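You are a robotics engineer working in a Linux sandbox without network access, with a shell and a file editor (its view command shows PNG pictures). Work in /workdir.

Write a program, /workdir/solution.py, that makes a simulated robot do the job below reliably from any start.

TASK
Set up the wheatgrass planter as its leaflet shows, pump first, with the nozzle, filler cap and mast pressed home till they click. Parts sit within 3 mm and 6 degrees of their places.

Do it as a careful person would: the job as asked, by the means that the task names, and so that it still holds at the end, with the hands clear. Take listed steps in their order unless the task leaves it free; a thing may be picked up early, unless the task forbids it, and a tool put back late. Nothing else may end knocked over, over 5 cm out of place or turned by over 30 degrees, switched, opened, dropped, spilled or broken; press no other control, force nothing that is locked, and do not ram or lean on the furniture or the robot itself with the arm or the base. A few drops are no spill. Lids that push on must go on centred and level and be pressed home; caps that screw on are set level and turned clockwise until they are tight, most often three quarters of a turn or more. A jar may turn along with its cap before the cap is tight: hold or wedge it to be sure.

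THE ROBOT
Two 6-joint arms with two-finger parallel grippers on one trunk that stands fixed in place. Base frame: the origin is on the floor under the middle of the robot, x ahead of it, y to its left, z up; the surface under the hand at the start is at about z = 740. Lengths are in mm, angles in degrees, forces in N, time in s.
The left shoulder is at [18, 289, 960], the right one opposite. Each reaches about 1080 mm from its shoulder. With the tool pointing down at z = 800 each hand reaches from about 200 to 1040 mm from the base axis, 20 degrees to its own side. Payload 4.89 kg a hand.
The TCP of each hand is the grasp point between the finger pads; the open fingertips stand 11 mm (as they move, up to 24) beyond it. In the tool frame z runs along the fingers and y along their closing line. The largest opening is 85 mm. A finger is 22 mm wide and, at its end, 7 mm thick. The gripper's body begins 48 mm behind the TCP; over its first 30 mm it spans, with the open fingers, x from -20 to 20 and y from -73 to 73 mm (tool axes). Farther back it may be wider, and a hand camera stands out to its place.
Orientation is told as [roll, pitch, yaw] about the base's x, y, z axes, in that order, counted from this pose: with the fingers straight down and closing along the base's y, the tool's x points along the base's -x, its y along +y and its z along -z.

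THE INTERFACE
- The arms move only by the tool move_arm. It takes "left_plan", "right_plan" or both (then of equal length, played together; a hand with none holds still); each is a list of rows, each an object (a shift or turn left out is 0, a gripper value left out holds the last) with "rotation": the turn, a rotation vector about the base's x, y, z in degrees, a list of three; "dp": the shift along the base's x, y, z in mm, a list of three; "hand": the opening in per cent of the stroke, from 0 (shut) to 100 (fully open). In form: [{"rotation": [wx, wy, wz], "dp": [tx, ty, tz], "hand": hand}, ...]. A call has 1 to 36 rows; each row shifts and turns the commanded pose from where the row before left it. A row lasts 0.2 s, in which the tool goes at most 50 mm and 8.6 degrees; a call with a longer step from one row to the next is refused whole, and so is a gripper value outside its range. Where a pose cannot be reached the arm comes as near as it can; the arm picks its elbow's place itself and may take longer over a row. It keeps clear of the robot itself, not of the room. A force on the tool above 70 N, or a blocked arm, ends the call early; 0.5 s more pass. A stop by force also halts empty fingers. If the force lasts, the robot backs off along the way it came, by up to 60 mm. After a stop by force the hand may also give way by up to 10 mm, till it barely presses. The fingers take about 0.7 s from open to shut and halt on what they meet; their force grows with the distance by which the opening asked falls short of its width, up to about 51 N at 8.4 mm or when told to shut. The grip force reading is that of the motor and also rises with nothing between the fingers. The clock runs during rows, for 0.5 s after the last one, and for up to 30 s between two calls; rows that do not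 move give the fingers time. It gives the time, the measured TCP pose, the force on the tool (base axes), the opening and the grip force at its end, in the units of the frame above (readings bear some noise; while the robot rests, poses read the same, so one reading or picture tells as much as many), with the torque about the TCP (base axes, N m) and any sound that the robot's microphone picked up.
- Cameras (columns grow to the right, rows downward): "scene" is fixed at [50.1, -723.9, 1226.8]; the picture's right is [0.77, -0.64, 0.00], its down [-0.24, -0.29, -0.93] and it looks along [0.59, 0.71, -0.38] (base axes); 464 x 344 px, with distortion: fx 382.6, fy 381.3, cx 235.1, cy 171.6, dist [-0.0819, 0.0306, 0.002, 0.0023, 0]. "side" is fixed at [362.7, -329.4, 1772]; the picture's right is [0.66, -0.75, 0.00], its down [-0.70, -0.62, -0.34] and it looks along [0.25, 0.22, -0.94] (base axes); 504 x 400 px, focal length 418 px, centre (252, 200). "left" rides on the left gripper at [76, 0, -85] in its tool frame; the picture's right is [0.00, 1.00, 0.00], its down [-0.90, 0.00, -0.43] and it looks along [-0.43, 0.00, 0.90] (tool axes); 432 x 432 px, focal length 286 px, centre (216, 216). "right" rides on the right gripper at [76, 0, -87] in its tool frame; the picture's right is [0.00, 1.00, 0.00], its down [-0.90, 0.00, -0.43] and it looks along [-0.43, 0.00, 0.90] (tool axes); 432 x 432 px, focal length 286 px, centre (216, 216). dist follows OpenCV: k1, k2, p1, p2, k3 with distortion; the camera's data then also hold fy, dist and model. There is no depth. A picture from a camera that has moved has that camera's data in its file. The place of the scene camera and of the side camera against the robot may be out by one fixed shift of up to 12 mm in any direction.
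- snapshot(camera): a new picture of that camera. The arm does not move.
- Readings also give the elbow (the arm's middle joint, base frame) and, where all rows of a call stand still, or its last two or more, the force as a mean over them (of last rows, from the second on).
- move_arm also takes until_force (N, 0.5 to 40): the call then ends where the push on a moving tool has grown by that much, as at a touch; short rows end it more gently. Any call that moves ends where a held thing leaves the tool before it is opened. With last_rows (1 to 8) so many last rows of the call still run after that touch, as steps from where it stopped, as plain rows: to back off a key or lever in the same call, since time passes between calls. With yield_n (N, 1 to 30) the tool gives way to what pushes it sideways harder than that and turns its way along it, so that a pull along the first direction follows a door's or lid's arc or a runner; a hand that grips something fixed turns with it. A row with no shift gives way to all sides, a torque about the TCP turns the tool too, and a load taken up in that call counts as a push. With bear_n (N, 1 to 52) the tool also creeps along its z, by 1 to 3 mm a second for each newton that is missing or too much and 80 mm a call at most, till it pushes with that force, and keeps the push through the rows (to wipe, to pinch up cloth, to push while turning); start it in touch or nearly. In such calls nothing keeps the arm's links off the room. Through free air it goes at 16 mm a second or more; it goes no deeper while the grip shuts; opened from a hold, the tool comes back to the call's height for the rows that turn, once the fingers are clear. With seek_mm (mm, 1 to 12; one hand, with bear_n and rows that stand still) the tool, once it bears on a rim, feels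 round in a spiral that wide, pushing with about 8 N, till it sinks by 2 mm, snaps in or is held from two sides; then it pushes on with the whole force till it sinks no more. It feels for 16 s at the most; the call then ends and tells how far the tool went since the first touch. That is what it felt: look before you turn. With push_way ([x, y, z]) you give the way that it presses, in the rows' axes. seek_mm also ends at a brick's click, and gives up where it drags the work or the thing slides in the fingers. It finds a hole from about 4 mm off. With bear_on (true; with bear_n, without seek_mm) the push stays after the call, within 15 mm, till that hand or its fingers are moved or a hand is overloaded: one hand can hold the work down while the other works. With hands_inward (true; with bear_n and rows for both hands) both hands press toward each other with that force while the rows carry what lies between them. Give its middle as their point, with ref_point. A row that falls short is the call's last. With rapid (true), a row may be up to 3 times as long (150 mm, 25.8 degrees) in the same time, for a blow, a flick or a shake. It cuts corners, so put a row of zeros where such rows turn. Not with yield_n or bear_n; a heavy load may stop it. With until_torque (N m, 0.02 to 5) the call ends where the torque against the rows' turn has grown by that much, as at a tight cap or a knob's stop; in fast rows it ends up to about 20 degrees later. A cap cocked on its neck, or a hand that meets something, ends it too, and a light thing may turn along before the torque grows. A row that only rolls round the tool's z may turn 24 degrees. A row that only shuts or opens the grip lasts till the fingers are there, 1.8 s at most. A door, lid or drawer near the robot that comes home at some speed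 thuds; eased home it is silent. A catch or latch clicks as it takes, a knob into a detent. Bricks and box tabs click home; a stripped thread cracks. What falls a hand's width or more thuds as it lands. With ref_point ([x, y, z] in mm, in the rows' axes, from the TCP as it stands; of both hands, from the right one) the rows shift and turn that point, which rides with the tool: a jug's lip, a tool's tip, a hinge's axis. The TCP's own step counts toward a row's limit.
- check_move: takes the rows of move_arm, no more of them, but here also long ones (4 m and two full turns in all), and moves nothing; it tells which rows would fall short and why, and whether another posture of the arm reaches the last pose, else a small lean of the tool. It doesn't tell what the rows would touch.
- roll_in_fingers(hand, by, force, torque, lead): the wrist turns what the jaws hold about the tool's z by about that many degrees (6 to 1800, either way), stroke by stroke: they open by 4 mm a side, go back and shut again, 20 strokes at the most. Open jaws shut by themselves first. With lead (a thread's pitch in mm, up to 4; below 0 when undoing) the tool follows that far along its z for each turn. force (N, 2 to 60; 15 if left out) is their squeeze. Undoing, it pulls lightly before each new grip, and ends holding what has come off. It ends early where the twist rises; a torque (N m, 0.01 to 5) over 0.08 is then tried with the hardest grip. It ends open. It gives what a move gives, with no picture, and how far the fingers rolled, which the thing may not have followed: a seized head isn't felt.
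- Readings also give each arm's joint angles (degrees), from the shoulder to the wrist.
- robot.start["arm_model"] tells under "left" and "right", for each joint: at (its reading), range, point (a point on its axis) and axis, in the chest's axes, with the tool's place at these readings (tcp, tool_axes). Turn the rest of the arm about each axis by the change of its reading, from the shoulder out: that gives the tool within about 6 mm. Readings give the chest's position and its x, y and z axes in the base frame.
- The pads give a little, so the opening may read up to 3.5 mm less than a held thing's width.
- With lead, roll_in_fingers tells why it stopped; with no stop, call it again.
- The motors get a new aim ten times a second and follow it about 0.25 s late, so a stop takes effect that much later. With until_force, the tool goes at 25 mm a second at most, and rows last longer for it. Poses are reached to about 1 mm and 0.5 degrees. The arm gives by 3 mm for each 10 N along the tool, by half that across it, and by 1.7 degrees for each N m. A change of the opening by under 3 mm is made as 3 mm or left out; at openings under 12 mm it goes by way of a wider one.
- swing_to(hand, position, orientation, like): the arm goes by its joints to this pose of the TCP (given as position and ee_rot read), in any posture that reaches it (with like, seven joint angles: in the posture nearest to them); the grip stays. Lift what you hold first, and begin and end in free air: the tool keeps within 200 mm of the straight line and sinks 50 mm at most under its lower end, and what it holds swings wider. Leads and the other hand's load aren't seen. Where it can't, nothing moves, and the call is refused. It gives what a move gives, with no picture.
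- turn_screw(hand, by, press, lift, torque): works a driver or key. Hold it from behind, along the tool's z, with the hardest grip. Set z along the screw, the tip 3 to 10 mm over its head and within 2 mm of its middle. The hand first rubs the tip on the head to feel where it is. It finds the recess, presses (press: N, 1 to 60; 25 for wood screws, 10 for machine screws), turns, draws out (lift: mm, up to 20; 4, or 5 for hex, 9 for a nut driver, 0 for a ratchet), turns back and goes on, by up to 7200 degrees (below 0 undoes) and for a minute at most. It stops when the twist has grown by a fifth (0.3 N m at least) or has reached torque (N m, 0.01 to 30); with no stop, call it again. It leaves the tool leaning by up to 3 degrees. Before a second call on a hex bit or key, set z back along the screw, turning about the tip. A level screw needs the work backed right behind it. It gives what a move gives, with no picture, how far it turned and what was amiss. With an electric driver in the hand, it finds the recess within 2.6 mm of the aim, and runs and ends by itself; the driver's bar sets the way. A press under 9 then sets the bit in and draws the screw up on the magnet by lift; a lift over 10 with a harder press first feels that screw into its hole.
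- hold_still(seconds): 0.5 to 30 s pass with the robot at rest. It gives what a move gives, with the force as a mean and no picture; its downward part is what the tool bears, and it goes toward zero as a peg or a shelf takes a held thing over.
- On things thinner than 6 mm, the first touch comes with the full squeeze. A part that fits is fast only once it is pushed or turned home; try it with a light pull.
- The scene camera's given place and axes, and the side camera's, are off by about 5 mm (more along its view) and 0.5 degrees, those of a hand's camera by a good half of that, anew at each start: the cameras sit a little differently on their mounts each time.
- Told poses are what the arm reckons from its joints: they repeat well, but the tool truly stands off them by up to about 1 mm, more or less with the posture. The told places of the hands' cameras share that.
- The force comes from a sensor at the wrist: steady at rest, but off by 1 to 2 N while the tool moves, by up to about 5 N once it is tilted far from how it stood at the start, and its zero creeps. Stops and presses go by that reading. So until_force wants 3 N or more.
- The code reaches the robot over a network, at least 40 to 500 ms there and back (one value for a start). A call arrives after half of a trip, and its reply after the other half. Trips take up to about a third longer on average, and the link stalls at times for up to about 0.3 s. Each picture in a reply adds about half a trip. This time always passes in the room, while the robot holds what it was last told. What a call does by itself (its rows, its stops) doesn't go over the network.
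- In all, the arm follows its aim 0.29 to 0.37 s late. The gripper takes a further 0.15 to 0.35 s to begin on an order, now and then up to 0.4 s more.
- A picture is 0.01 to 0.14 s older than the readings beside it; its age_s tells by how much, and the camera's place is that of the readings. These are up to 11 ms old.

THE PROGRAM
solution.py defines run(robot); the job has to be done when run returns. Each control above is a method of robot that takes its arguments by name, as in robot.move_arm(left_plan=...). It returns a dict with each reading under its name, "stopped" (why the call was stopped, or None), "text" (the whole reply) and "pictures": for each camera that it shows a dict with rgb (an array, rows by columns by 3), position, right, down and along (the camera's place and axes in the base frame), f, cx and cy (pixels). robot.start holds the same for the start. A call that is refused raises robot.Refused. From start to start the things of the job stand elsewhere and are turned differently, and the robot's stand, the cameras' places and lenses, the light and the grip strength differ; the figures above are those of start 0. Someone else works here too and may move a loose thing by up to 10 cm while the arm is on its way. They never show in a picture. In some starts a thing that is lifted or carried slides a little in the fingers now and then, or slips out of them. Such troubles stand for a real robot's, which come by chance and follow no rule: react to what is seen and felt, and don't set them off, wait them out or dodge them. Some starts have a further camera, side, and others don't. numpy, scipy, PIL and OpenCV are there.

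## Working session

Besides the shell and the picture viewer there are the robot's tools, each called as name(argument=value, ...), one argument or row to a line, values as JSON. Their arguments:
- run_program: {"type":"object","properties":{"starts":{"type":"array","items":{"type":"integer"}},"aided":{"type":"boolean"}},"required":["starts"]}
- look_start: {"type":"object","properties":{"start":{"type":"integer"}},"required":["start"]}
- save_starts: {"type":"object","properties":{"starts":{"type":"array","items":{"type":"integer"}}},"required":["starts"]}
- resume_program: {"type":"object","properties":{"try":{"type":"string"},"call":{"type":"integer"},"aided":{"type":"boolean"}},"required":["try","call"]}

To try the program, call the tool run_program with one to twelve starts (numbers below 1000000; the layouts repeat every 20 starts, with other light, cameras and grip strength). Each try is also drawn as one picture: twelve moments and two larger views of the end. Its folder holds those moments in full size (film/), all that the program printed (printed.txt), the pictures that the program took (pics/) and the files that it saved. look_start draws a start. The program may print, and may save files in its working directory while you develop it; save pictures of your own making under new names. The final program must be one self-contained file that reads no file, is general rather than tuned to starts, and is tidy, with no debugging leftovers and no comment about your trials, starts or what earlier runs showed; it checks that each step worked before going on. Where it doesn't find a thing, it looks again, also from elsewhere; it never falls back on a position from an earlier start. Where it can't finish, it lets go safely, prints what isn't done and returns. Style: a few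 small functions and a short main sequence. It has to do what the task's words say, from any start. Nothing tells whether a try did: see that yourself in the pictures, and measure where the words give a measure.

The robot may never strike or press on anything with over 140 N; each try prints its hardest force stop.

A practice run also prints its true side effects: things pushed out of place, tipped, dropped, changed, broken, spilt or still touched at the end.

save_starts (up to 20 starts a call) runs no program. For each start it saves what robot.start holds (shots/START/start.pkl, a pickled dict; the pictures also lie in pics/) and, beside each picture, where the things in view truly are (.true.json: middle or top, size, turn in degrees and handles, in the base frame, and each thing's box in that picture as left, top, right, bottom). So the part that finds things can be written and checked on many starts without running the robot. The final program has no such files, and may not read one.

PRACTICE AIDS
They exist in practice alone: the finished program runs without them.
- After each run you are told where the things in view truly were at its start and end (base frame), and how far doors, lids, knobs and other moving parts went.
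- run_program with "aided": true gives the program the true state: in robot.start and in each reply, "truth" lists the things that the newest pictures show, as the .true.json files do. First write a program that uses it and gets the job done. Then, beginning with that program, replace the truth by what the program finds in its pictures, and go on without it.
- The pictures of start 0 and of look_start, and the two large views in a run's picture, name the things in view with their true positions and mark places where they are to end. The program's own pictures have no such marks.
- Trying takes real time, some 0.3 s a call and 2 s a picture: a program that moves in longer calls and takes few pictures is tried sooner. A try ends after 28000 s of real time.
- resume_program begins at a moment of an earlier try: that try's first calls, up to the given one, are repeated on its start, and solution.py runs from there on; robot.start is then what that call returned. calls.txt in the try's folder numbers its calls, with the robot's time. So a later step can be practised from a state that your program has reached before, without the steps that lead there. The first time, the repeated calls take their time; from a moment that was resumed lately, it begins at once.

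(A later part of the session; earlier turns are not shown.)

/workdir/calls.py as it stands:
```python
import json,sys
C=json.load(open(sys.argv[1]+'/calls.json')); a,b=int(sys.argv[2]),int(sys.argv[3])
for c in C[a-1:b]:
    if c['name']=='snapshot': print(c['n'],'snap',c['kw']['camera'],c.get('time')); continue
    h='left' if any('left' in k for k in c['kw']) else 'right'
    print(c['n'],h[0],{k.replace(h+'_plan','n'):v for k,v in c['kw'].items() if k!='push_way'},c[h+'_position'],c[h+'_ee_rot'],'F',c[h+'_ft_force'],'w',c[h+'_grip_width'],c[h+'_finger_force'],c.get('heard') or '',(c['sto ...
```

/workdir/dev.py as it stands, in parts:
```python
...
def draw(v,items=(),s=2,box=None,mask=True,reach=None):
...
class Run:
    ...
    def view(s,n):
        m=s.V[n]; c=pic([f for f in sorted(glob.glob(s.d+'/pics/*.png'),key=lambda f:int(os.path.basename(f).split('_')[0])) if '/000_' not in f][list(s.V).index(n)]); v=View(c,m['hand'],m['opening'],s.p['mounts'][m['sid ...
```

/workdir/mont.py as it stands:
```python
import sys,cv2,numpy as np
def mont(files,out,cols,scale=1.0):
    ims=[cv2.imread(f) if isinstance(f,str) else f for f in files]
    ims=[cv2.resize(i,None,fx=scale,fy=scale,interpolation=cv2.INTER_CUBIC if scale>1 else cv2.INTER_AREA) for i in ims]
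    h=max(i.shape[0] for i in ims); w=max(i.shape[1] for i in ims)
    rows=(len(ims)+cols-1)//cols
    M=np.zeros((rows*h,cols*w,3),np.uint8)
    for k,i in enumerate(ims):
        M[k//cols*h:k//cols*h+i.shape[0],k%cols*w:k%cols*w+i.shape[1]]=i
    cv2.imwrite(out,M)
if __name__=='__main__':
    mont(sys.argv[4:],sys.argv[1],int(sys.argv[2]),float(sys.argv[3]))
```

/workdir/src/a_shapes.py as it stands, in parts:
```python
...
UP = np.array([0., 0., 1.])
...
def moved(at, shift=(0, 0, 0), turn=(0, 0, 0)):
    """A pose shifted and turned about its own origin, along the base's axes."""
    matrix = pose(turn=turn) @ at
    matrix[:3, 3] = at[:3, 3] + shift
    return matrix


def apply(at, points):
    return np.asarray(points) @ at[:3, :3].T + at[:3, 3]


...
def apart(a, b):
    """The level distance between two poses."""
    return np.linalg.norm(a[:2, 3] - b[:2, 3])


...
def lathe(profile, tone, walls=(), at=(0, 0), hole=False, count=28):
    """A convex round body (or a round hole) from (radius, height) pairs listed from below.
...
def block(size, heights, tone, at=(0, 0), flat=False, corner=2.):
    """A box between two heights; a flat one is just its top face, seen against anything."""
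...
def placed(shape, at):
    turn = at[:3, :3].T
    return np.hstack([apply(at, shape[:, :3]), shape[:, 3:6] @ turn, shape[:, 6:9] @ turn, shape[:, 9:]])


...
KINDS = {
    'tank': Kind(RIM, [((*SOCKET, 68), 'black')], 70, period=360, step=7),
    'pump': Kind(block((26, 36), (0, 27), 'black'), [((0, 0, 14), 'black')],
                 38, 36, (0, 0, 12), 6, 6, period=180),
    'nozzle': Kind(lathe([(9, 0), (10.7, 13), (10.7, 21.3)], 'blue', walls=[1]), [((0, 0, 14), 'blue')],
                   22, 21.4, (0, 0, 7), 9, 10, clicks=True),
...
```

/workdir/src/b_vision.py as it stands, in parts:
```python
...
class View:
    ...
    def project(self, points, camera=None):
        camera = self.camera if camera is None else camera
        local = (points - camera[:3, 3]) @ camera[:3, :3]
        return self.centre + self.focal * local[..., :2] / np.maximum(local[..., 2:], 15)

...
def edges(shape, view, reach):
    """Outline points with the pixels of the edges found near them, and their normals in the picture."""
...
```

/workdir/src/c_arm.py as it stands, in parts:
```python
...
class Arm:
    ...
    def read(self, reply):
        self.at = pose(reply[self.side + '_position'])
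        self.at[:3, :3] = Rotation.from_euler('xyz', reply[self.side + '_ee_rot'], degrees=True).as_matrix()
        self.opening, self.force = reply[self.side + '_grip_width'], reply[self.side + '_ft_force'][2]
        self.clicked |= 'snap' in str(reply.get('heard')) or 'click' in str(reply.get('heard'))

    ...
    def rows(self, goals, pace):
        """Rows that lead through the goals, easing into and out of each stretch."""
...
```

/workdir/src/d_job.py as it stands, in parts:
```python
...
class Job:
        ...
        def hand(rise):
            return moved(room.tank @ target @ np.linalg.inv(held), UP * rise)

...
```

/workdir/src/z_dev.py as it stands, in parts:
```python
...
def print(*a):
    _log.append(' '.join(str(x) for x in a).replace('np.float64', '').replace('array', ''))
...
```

View /workdir/runs/011_start21/film.png

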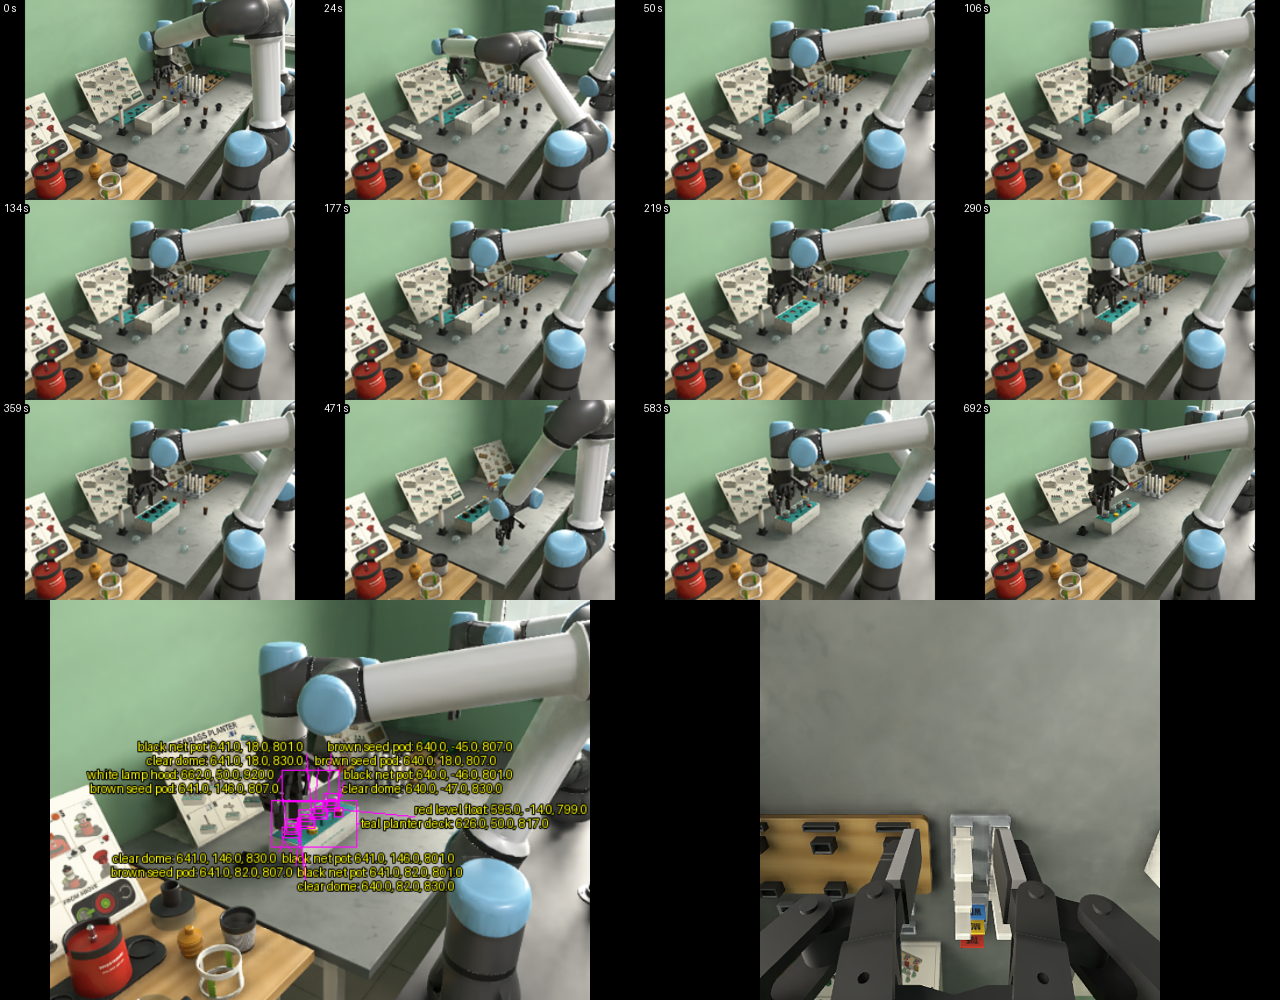

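```bash
cd /workdir && cut -c1-210 runs/007_start0/printed.txt | grep -v '^left\|^right' | head -24; python3 calls.py runs/011_start21 352 385 | cut -c1-170
```

```text
   start [692.5, 2.2, 923.2] [0.0, 0.4, 0.3] F [0.4, 0.6, 0.1] T [0.1, -0.03, -0.01] w 24.0 41.3 None {} t 317.5
   bear 15 [692.2, 2.6, 907.6] [0.3, 0.3, 0.3] F [-0.5, 3.6, 1.1] T [0.4, -0.02, -0.02] w 24.0 41.3 None {} t 319.9
   bear 25 [693.0, 2.9, 890.5] [0.0, 0.2, 0.2] F [-0.9, 5.0, 21.8] T [0.39, 0.12, -0.04] w 24.0 41.9 None {'heard': 'snap'} t 322.2
   bear 35 [693.0, 2.8, 890.3] [-0.1, -0.3, 0.2] F [-4.6, 8.0, 35.2] T [0.4, 0.08, -0.03] w 24.0 41.7 None {} t 324.6
   bear 45 [693.5, 2.8, 881.5] [-0.1, -0.5, 0.2] F [-4.4, 7.5, 43.7] T [0.34, 0.09, -0.04] w 24.0 41.2 None {} t 327.0
   bear 52 [693.6, 2.8, 881.5] [-0.1, -0.5, 0.2] F [-5.5, 8.3, 51.5] T [0.39, 0.23, -0.03] w 24.0 40.7 None {} t 329.4
   grip 31 [693.5, 2.9, 881.8] [-0.1, -0.5, 0.2] F [0.1, 0.1, 0.9] T [-0.01, 0.01, 0.0] w 30.8 0.0 None {} t 332.1
   grip 0 [794.3, 264.9, 766.8] [-0.2, 0.3, -90.1] F [-0.4, -0.5, 0.5] T [0.09, -0.12, 0.01] w 28.8 50.8 None {} t 342.9
   lift [794.2, 264.8, 771.5] [0.2, 0.0, -90.1] F [-0.2, -0.2, -1.3] T [0.0, -0.03, -0.02] w 28.8 50.7 None {} t 343.9
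[{'name': 'white lamp hood', 'centre': [794.0, 298.0, 755.0], 'size': [220.0, 87.0, 21.0], 'yaw': -180.0, 'tilt': 1, 'foot_top_z': [744.0, 766.0]}]
   lift [794.9, 264.0, 781.7] [0.1, -0.1, -89.6] F [0.2, -0.1, -1.1] T [0.0, 0.02, -0.01] w 28.8 51.3 None {} t 345.1
[{'name': 'white lamp hood', 'centre': [795.0, 297.0, 765.0], 'size': [220.0, 87.0, 21.0], 'yaw': -179.0, 'tilt': 1, 'foot_top_z': [754.0, 777.0]}]
   lift [793.7, 265.2, 801.6] [-0.2, 0.1, -90.1] F [-0.3, -0.4, -1.2] T [0.03, -0.07, -0.02] w 28.8 51.0 None {} t 346.2
[{'name': 'white lamp hood', 'centre': [794.0, 298.0, 785.0], 'size': [220.0, 87.0, 21.0], 'yaw': -180.0, 'tilt': 0, 'foot_top_z': [775.0, 796.0]}]
   lift [794.7, 264.3, 841.8] [0.2, -0.3, -90.1] F [-0.1, -0.3, -1.4] T [0.0, -0.01, -0.01] w 28.8 50.6 None {} t 347.5
[{'name': 'white lamp hood', 'centre': [795.0, 298.0, 825.0], 'size': [220.0, 87.0, 21.0], 'yaw': -180.0, 'tilt': 1, 'foot_top_z': [814.0, 837.0]}]
   lift [794.1, 265.0, 921.3] [0.0, 0.1, -90.1] F [-0.8, -0.6, -0.4] T [0.11, -0.12, -0.01] w 0.0 41.7 stopped in row 3 (left hand): the held thing left the tool; the commanded pose is now the measured one {'st
[{'name': 'white lamp hood', 'centre': [803.0, 256.0, 750.0], 'size': [220.0, 87.0, 21.0], 'yaw': 173.0, 'tilt': 0, 'foot_top_z': [740.0, 761.0]}]
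   lift [794.3, 265.2, 1001.4] [0.0, 0.1, -90.1] F [-0.3, -0.4, -0.4] T [0.06, -0.04, -0.02] w 0.0 40.8 None {} t 350.4
[{'name': 'white lamp hood', 'centre': [803.0, 256.0, 750.0], 'size': [220.0, 87.0, 21.0], 'yaw': 173.0, 'tilt': 0, 'foot_top_z': [740.0, 761.0]}]
352 l {'n': 1} [709.2, 256.6, 869.0] [-0.2, 0.2, 11.7] F [-0.5, 0.6, -0.4] w 23.9 35.5   625.3
353 l {'n': 15} [693.6, 48.4, 964.2] [-0.2, 0.3, 0.6] F [-0.9, 0.7, -0.6] w 23.9 35.3   629.2
354 snap left None
355 l {'n': 1} [693.7, 48.5, 964.3] [-0.2, 0.3, 0.6] F [-0.6, 0.8, -0.7] w 23.9 35.6   630.3
356 l {'n': 1} [693.5, 49.1, 950.5] [-0.2, 0.3, 0.6] F [-0.2, 0.4, -1.1] w 23.9 35.3   631.3
357 l {'n': 1} [694.3, 49.7, 950.2] [-0.2, 0.3, 0.6] F [-1.0, 0.5, -0.6] w 23.9 35.8   632.2
358 l {'n': 1} [694.0, 48.2, 950.2] [-0.2, 0.3, 0.6] F [-0.1, 0.6, -0.6] w 23.9 35.4   633.2
359 l {'n': 16, 'until_force': 5} [694.4, 49.3, 897.2] [-0.1, 0.3, 0.6] F [-0.2, 0.8, 0.3] w 23.9 35.2  stopped in row 16 (left hand): the force 637.0
360 l {'n': 10, 'bear_n': 35} [694.8, 49.4, 895.4] [0.1, -0.3, 0.6] F [-4.6, 5.5, 34.1] w 23.9 35.5 snap  639.8
361 l {'n': 1} [694.9, 49.5, 895.4] [0.0, -0.2, 0.5] F [-0.4, 3.3, 13.2] w 23.9 35.4   640.7
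362 l {'n': 1} [694.3, 49.7, 895.4] [0.0, -0.3, 0.5] F [0.0, -0.1, -0.6] w 30.8 0.1   643.6
363 l {'n': 3} [694.1, 48.3, 975.1] [-0.5, 0.4, 0.5] F [-0.5, 0.5, -0.7] w 30.8 0.1   644.9
364 l {'n': 1} [695.1, 50.2, 982.1] [0.5, -0.1, 0.5] F [-0.9, 1.0, -0.8] w 30.8 0.1   645.9
365 snap left None
366 l {'n': 1} [695.1, 50.0, 982.0] [0.3, -0.3, 0.5] F [0.1, 0.3, -1.0] w 44.8 0.0   647.4
367 l {'n': 31} [870.6, 317.0, 797.7] [0.1, -0.1, -89.7] F [-0.4, 0.6, -0.6] w 44.8 0.1   654.5
368 snap left None
369 l {'n': 1} [869.8, 316.5, 797.8] [0.1, -0.1, -89.7] F [-0.4, 0.5, -0.4] w 44.8 0.0   655.6
370 l {'n': 1} [869.2, 316.0, 798.6] [0.1, -0.1, -89.7] F [-0.1, 1.1, -0.5] w 44.8 0.0   656.5
371 l {'n': 9, 'until_force': 5} [869.3, 316.6, 765.9] [0.1, -0.1, -89.7] F [-0.4, 0.8, 0.2] w 44.8 0.1   659.1
372 l {'n': 1} [869.2, 316.6, 765.8] [0.1, 0.0, -89.7] F [-0.4, 0.6, -0.3] w 28.9 29.1   660.5
373 l {'n': 32} [693.6, 49.1, 973.9] [0.3, -0.2, 0.3] F [-0.9, 1.3, -1.6] w 28.9 30.2   667.8
374 snap left None
375 l {'n': 1} [693.6, 49.2, 974.0] [0.3, -0.2, 0.2] F [-0.7, 1.5, -2.1] w 28.9 29.1   668.9
376 l {'n': 1} [693.8, 49.0, 961.5] [0.3, -0.2, 0.2] F [-0.4, 0.4, -1.8] w 28.9 29.0   669.9
377 l {'n': 9, 'until_force': 5} [694.5, 49.4, 935.8] [0.2, -0.2, 0.2] F [-0.9, 1.1, 0.4] w 28.9 29.7  stopped in row 9 (left hand): the force  672.3
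378 l {'n': 10, 'bear_n': 8} [694.5, 49.4, 935.8] [0.2, -0.2, 0.3] F [-1.5, 1.7, 7.4] w 28.9 30.0   675.1
379 l {'n': 1} [694.5, 49.4, 935.8] [0.2, -0.2, 0.2] F [-0.5, 1.2, 2.0] w 28.9 30.2   676.1
380 l {'n': 10, 'bear_n': 9, 'seek_mm': 4} [695.2, 50.8, 935.8] [0.1, -0.2, 0.2] F [0.0, 0.6, -0.1] w 28.9 29.5  stopped in row 10 (left hand): it sank a 683.5
381 l {'n': 1} [695.2, 50.7, 935.8] [0.1, -0.2, 0.2] F [-0.2, 0.8, -0.7] w 28.9 29.4   684.5
382 l {'n': 1} [695.2, 50.7, 935.7] [0.1, -0.2, 0.2] F [-0.2, 1.0, -0.6] w 35.9 0.1   686.3
383 l {'n': 2} [695.0, 50.5, 983.6] [0.1, -0.2, 0.2] F [-0.4, 0.9, -1.3] w 35.9 0.0   687.5
384 snap left None
385 l {'n': 16} [430.1, 429.8, 1039.9] [-0.2, 0.0, 0.1] F [-0.2, 0.5, -1.5] w 35.9 0.0   691.6
```

```bash
cd /workdir && cat > t4.py <<'E'
from dev import *
R=Run('011_start21'); C=R.calls
prev={}; rows=[]
for c in C:
    if c['name']!='move_arm': continue
    h='left' if 'left_plan' in c['kw'] else 'right'; p=np.array(c[h+'_position'])
    if h in prev and not c['stopped'] and 'bear_n' not in c['kw'] and abs(c[h+'_ft_force'][2])<2.5:
        rows.append((c['n'],c['kw'][h+'_plan'],*c['dp'][0],*(p-prev[h]-c['dp'][0]), 'until_force' in c['kw']))
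    prev[h]=p
A=np.array(rows); d=np.linalg.norm(A[:,2:5],axis=1)
np.set_printoptions(precision=1,suppress=True,linewidth=150)
print(A[(d>0)&(d<3)][:28,[0,2,3,4,5,6,7]])
for nm,k in(('zero',d==0),('small',(d>0)&(d<3)),('big',(d>=3)&(A[:,8]==0)),('slow',A[:,8]==1)): print(nm,k.sum(),np.round(1.48*np.median(abs(A[k,5:8]),0),2).tolist())
log=open(R.d+'/log.txt').read().split('\n')
for c in C:
    if c['name']=='snapshot' and c['log']+1<len(log) and 'HELD' in log[c['log']+1]:
        v=R.view(c['n']); held=np.array(eval(log[c['log']+1][7:])); at=v.hand@held
        t=min(v.truth,key=lambda t:np.linalg.norm(t['centre'][:2]-at[:2,3])+abs(t['foot_top_z'][0]-at[2,3]))
        print(c['n'],t['name'],(np.array([*t['centre'][:2],t['foot_top_z'][0]])-at[:3,3]),t['tilt'])
E
python3 t4.py
```

```text
[[ 45.    0.1   0.1   0.   -0.3   0.1   0. ]
 [ 46.   -0.6  -0.2   0.1   0.6   0.1  -0.1]
 [ 47.   -0.6  -0.1   0.1  -0.   -0.5   0.2]
 [ 52.    0.2  -0.2   0.   -0.1   0.1   0. ]
 [ 54.   -1.1  -0.2   0.7   0.   -0.4   0.2]
 [ 55.   -0.    0.4  -0.2  -0.5   0.5  -0.1]
 [ 63.    1.1   1.7   0.   -0.    0.4   0.2]
 [ 64.   -1.3  -0.2  -0.3  -0.3  -0.6  -0. ]
 [ 65.    0.3   0.6   0.    0.6   0.1  -0. ]
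 [ 70.    0.1  -0.    0.    0.   -0.1   0.1]
 [ 72.   -0.8   0.4  -0.3   0.1   0.2   0.2]
 [ 83.   -0.2  -0.3   0.   -0.7  -0.3   0. ]
 [ 84.    0.1   0.8   0.3   0.3   0.7  -0.1]
 [ 85.   -0.3  -0.7   0.1  -0.   -0.2   0.4]
 [ 92.   -0.3   0.5   0.4  -0.5   0.4   0.1]
 [ 93.    0.5  -0.4  -0.1  -0.4   0.3   0.1]
 [ 96.    0.    0.    2.1   0.   -0.1  -2.2]
 [103.   -0.1   0.7   0.    1.1  -0.   -0.2]
 [104.   -0.6   0.7   1.    0.1   0.2   0. ]
 [109.    0.6   0.4   0.    0.4  -0.1   1. ]
 [111.   -0.7   0.6   1.1  -0.1   0.6  -0.3]
 [112.    0.1  -0.6   0.3  -0.2  -0.8   0.7]
 [124.    0.2   0.7   0.   -0.4  -0.6   0. ]
 [129.   -0.8  -0.5   0.    0.   -0.3   0.1]
 [138.   -0.2  -0.1   0.    0.3   0.1   0.1]
 [143.    0.3  -0.2   0.    0.6   0.7   0. ]
 [145.    0.3  -0.4  -0.    0.   -0.7  -0.2]
 [146.   -0.    0.7   0.2   0.1   0.6  -0.1]]
zero 61 [0.0, 0.0, 0.15]
small 91 [0.43, 0.41, 0.16]
big 106 [0.38, 0.3, 0.4]
slow 20 [0.15, 0.15, 0.51]
51 black water pump [-1.  -0.3  0.3] 0
69 black water pump [  -1.7    1.6 -153.2] 0
89 teal planter deck [-0.2  0.8  0.1] 0
108 black net pot [-0.8  0.7 -5.6] 0
128 black net pot [-0.4  0.8  1.2] 0
142 black net pot [-0.5  0.8  0.4] 0
160 black net pot [-1.   1.   0.5] 0
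177 brown seed pod [-0.2  0.2  0.1] 0
195 brown seed pod [ 0.   0.3 -0.1] 0
213 brown seed pod [-0.3  0.5  0.4] 0
229 brown seed pod [0.  0.4 0.8] 1
247 clear dome [0.5 0.5 0.4] 0
265 clear dome [-0.1 -0.1  0.7] 0
282 clear dome [ 0.4  0.6 -0.1] 0
298 clear dome [-0.3 -0.3  0.4] 0
315 red level float [1.  0.5 0.8] 1
333 clear dome [ 45.7 -31.4 -82.6] 0
354 clear dome [-53.1 -30.3 -21.8] 0
374 white lamp hood [-34.   -0.2   0.3] 0
```

```bash
cd /workdir && cat >> dev.py <<'E'
def helds(R):
    log=open(R.d+'/log.txt').read().split('\n'); out=[]; name=None; names=[]
    for l in log:
        if l[:1].isalpha() and '(' in l: name=l.split()[0]
        names.append(name)
    for c in R.calls:
        if c['name']=='snapshot' and c['log']+1<len(log) and 'HELD' in log[c['log']+1]:
            out.append((names[c['log']],c['n'],np.array(eval(log[c['log']+1][7:]))))
    return out
E
cat > t5.py <<'E'
from dev import *
R=Run('011_start21'); ims=[]; seen=set()
for name,n,held in helds(R):
    if name in seen or name in('deck','hood'): continue
    seen.add(name); v=R.view(n); v.rgb=(255*(v.rgb/255.)**.7).astype(np.uint8)
    ims.append(draw(v,[(KINDS[name].shape,v.hand@held)],3,(146,170 if name!='mast' else 200,286,370 if name!='mast' else 400)))
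mont(ims,'v/a.png',4,.85)
E
python3 t5.py
```

```text
(no output)
```

View /workdir/v/a.png

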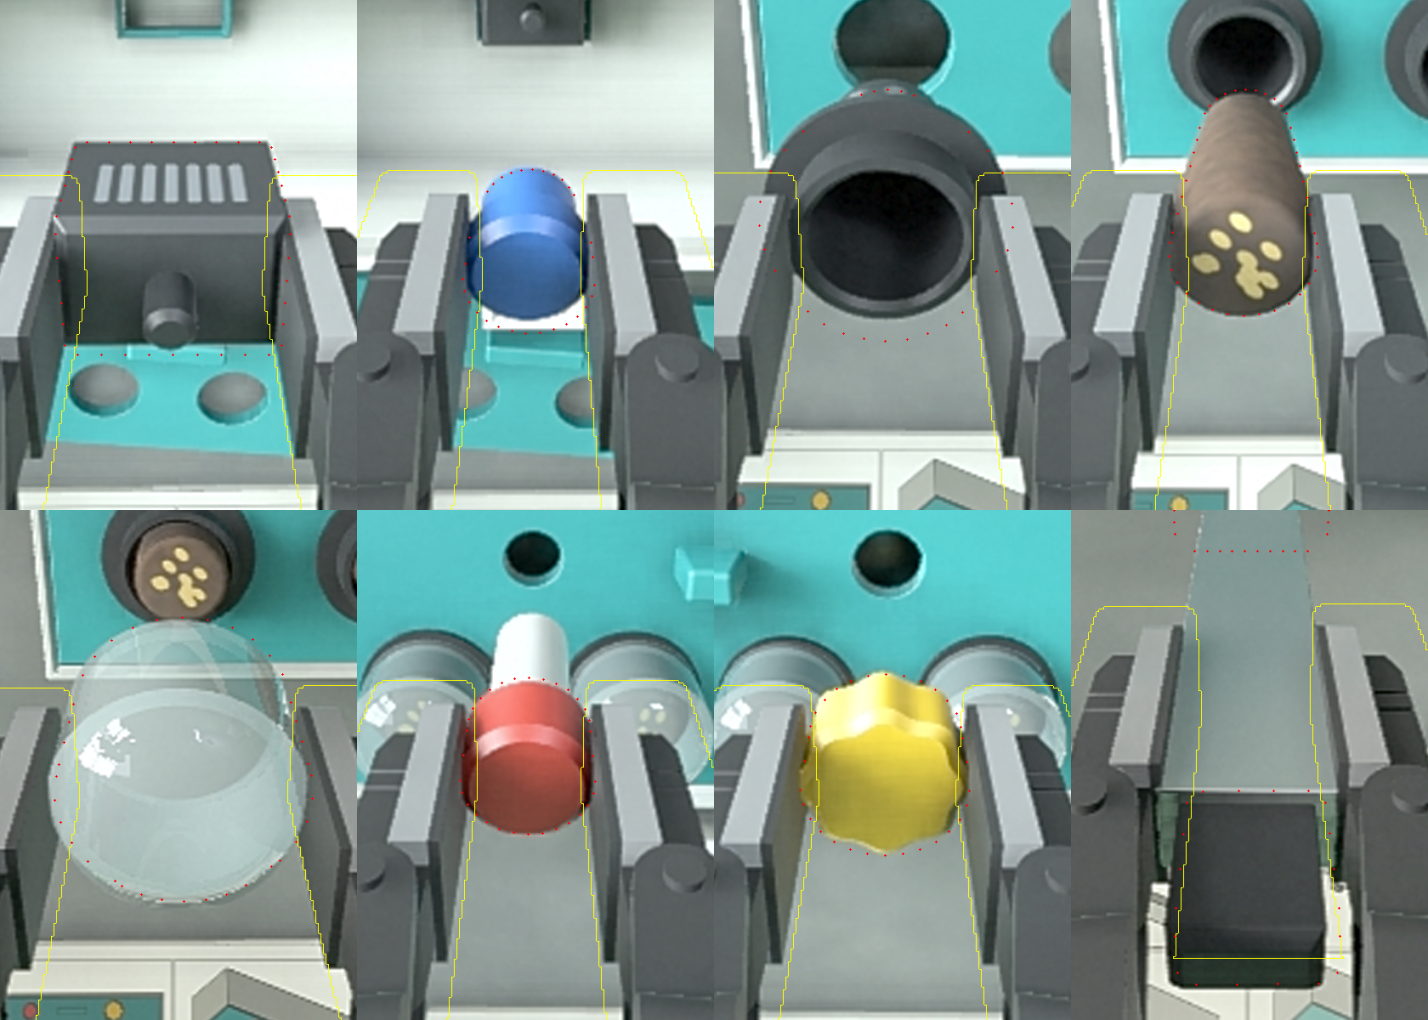

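```bash
cd /workdir && cat > t6.py <<'E'
from dev import *
ims=[]
for run in ('011_start21','011_start22'):
    R=Run(run); H=helds(R); ns=list(R.V)
    for k in ((0,7,11,14,17,18) if run[-1]=='1' else (12,18)):
        name,n,held=H[k]; v=R.view(ns[ns.index(n)+1]); at=[p for p in v.parts if p[0]==name and p[1][2,3]>742][-1][1]
        if name in('mast','hood'): at=moved(at,UP*6.5)
        ims.append(draw(v,[(KINDS[name].shape,at)],1))
    if run[-1]=='2':
        name,n,held=H[18]; v=R.view(n); ims.append(draw(v,[(KINDS[name].shape,v.hand@held)],1))
mont(ims,'v/a.png',3,1.1)
E
python3 t6.py
```

```text
(no output)
```

View /workdir/v/a.png

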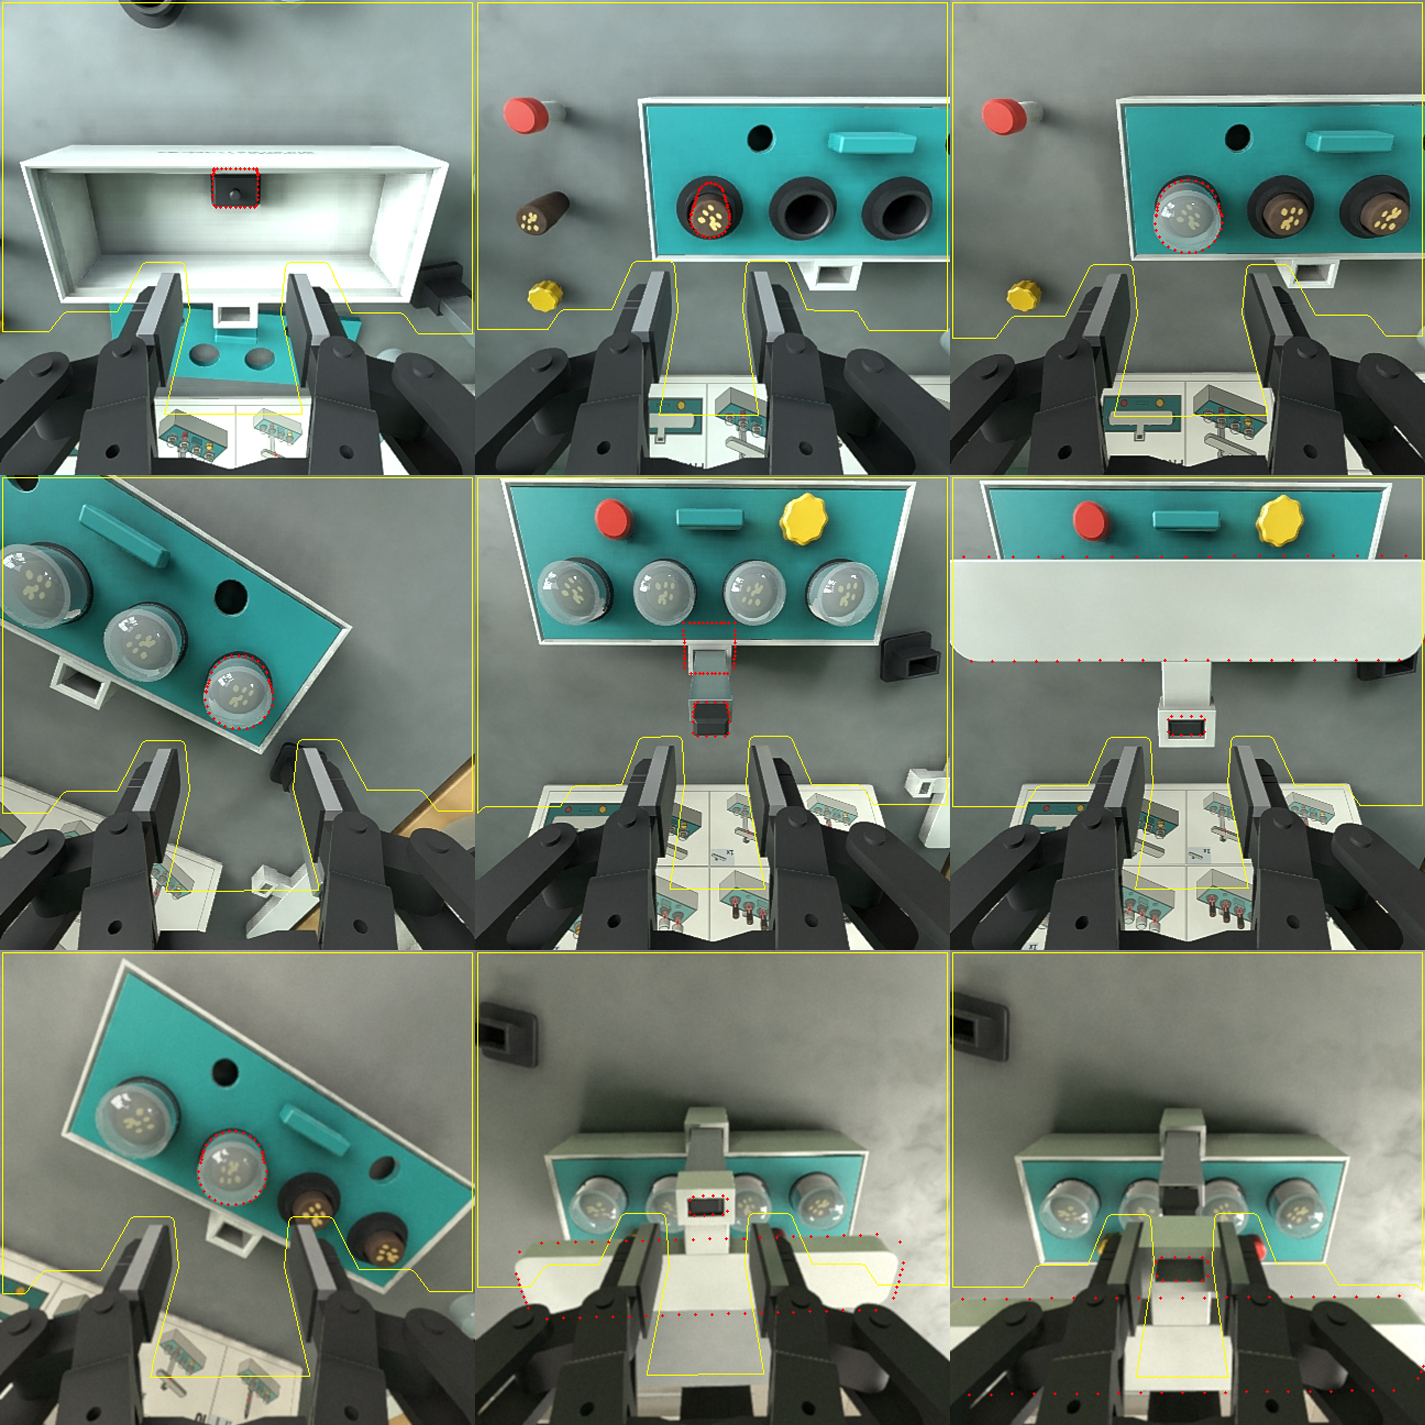

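```bash
cd /workdir && cat > pf.py <<'E'
from dev import *
from scipy.spatial import cKDTree
def pfit(make,p0,groups,names,sig=3,reaches=(3,2,1.2,1.2)):
    p0=np.array(p0,float); n=len(p0); x=np.zeros(n+3*len(groups))
    def at(x,g): return moved(groups[g][1],(x[n+3*g],x[n+3*g+1],0),(0,0,x[n+3*g+2]))
    for reach in reaches:
        S=make(p0+x[:n]); F=[]
        for g,(views,_) in enumerate(groups):
            W=placed(S,at(x,g)); T=cKDTree(W[:,:3])
            for v in views:
                P,px,nn=edges(W,v,reach)
                if len(P): F.append((g,v,T.query(P)[1],px,nn))
        def res(y):
            S2=make(p0+y[:n]); assert len(S2)==len(S)
            return np.concatenate([((v.project(apply(at(y,g),S2[i,:3]))-px)*nn).sum(1) for g,v,i,px,nn in F]+[y[:n]/sig,y[n:]/10])
        r=least_squares(res,x,loss='cauchy',f_scale=.6); x=r.x
    print(' '.join('%s=%.2f'%(a,b) for a,b in zip(names.split(),p0+x[:n])),'n',len(r.fun),'med %.2f'%np.median(abs(r.fun)))
    return p0+x[:n],[at(x,g) for g in range(len(groups))]
def fixed(S,size0,size,at0,at,z0,z):
    S=S.copy(); S[:,:2]=(S[:,:2]-at0)*np.array(size)/size0+at; S[:,2]=np.interp(S[:,2],z0,z); return S
def table_groups(name,runs):
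    G=[]
    for run in runs:
        R=Run(run); ns=list(R.V); H=[h for h in helds(R) if h[0]==name]
        for _,n,held in H:
            k=ns.index(n)-1; v=R.view(ns[k]); at=min([p[1] for p in v.parts if p[0]==name],key=lambda a:apart(a,v.hand))
            side=R.V[ns[k]]['side']
            G.append(([v]+[R.view(m) for m in ns[:16] if R.V[m]['side']==side],at))
    return G
E
cat > t7.py <<'E'
from pf import *
runs=['011_start21','011_start22']
L=block((44,220),(0,16),'white',(-55,0),corner=9); Hh=block((10.6,18.6),(0,19.5),'black',flat=True); B=block((21,29),(0,20),'white',corner=3); B=B[B[:,0]>-8]
def hood(p): return np.vstack([fixed(L,(44,220),p[0:2],(-55,0),(p[2],0),(0,16),(p[3],p[4])),fixed(Hh,(10.6,18.6),p[5:7],(0,0),(0,0),(0,19.5),(0,p[7])),fixed(B,(21,29),p[8:10],(0,0),(0,0),(0,20),(0,p[10]))])
G=table_groups('hood',runs)
for run in runs:
    R=Run(run); ns=list(R.V); _,n,held=helds(R)[-1]; v=R.view(ns[-1]); G.append(([v],moved([p for p in v.parts if p[0]=='hood'][0][1],UP*6.6)))
    v=R.view(n); G.append(([v],v.hand@held))
p,A=pfit(hood,[44,220,-55,0,16,10.6,18.6,19.5,21,29,20],G,'w l x z0 z1 hw hl hz bw bl bz')
mont([draw(g[0][0],[(hood(p),a)],2,reach=1.5) for g,a in zip(G,A)],'v/a.png',3,.6)
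Pm=block((26,36),(0,27),'black')
pfit(lambda p:fixed(Pm,(26,36),p[:2],(0,0),(0,0),(0,27),(0,p[2])),[26,36,26],table_groups('pump',runs),'w l h')
pfit(lambda p:lathe([(p[0],0),(p[1],13),(p[1],p[2]),(p[3],21.5)],'blue'),[9,10.7,19.5,9],table_groups('nozzle',runs),'r0 r1 h r2')
pfit(lambda p:lathe([(p[0],0),(p[1],30),(p[1],p[2]),(p[3],p[4])],'black'),[13,23,32.5,17.3,43],table_groups('pot',runs),'r0 r1 h r2 h2')
pfit(lambda p:lathe([(p[0],0),(p[1],p[2])],'brown'),[10.3,12.6,48],table_groups('pod',runs),'r0 r1 h')
pfit(lambda p:lathe([(p[0],0),(p[1],p[2]),(p[3],31),(8,34)],'clear'),[20.7,20.7,25,16],table_groups('dome',runs),'r0 r1 h r2')
pfit(lambda p:lathe([(p[0],p[1]),(p[0],p[2])],'red'),[11.2,38.5,53.3],table_groups('float',runs),'r z0 z1')
pfit(lambda p:lathe([(p[0],p[1]),(p[0],p[2])],'yellow'),[14,8,22.3],table_groups('cap',runs),'r z0 z1')
E
python3 t7.py
```

```text
w=43.62 l=219.16 x=-55.19 z0=0.89 z1=15.87 hw=10.28 hl=18.40 hz=21.37 bw=20.47 bl=28.66 bz=21.55 n 858 med 0.24
w=25.10 l=35.67 h=26.14 n 543 med 0.26
r0=9.03 r1=10.77 h=18.39 r2=8.56 n 197 med 0.26
r0=13.15 r1=22.79 h=33.29 r2=16.98 h2=43.21 n 656 med 0.21
r0=9.34 r1=12.56 h=47.82 n 841 med 0.23
r0=19.69 r1=20.99 h=24.18 r2=15.23 n 917 med 0.26
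r=11.15 z0=38.70 z1=52.58 n 205 med 0.25
r=13.76 z0=7.93 z1=21.28 n 343 med 0.25
```

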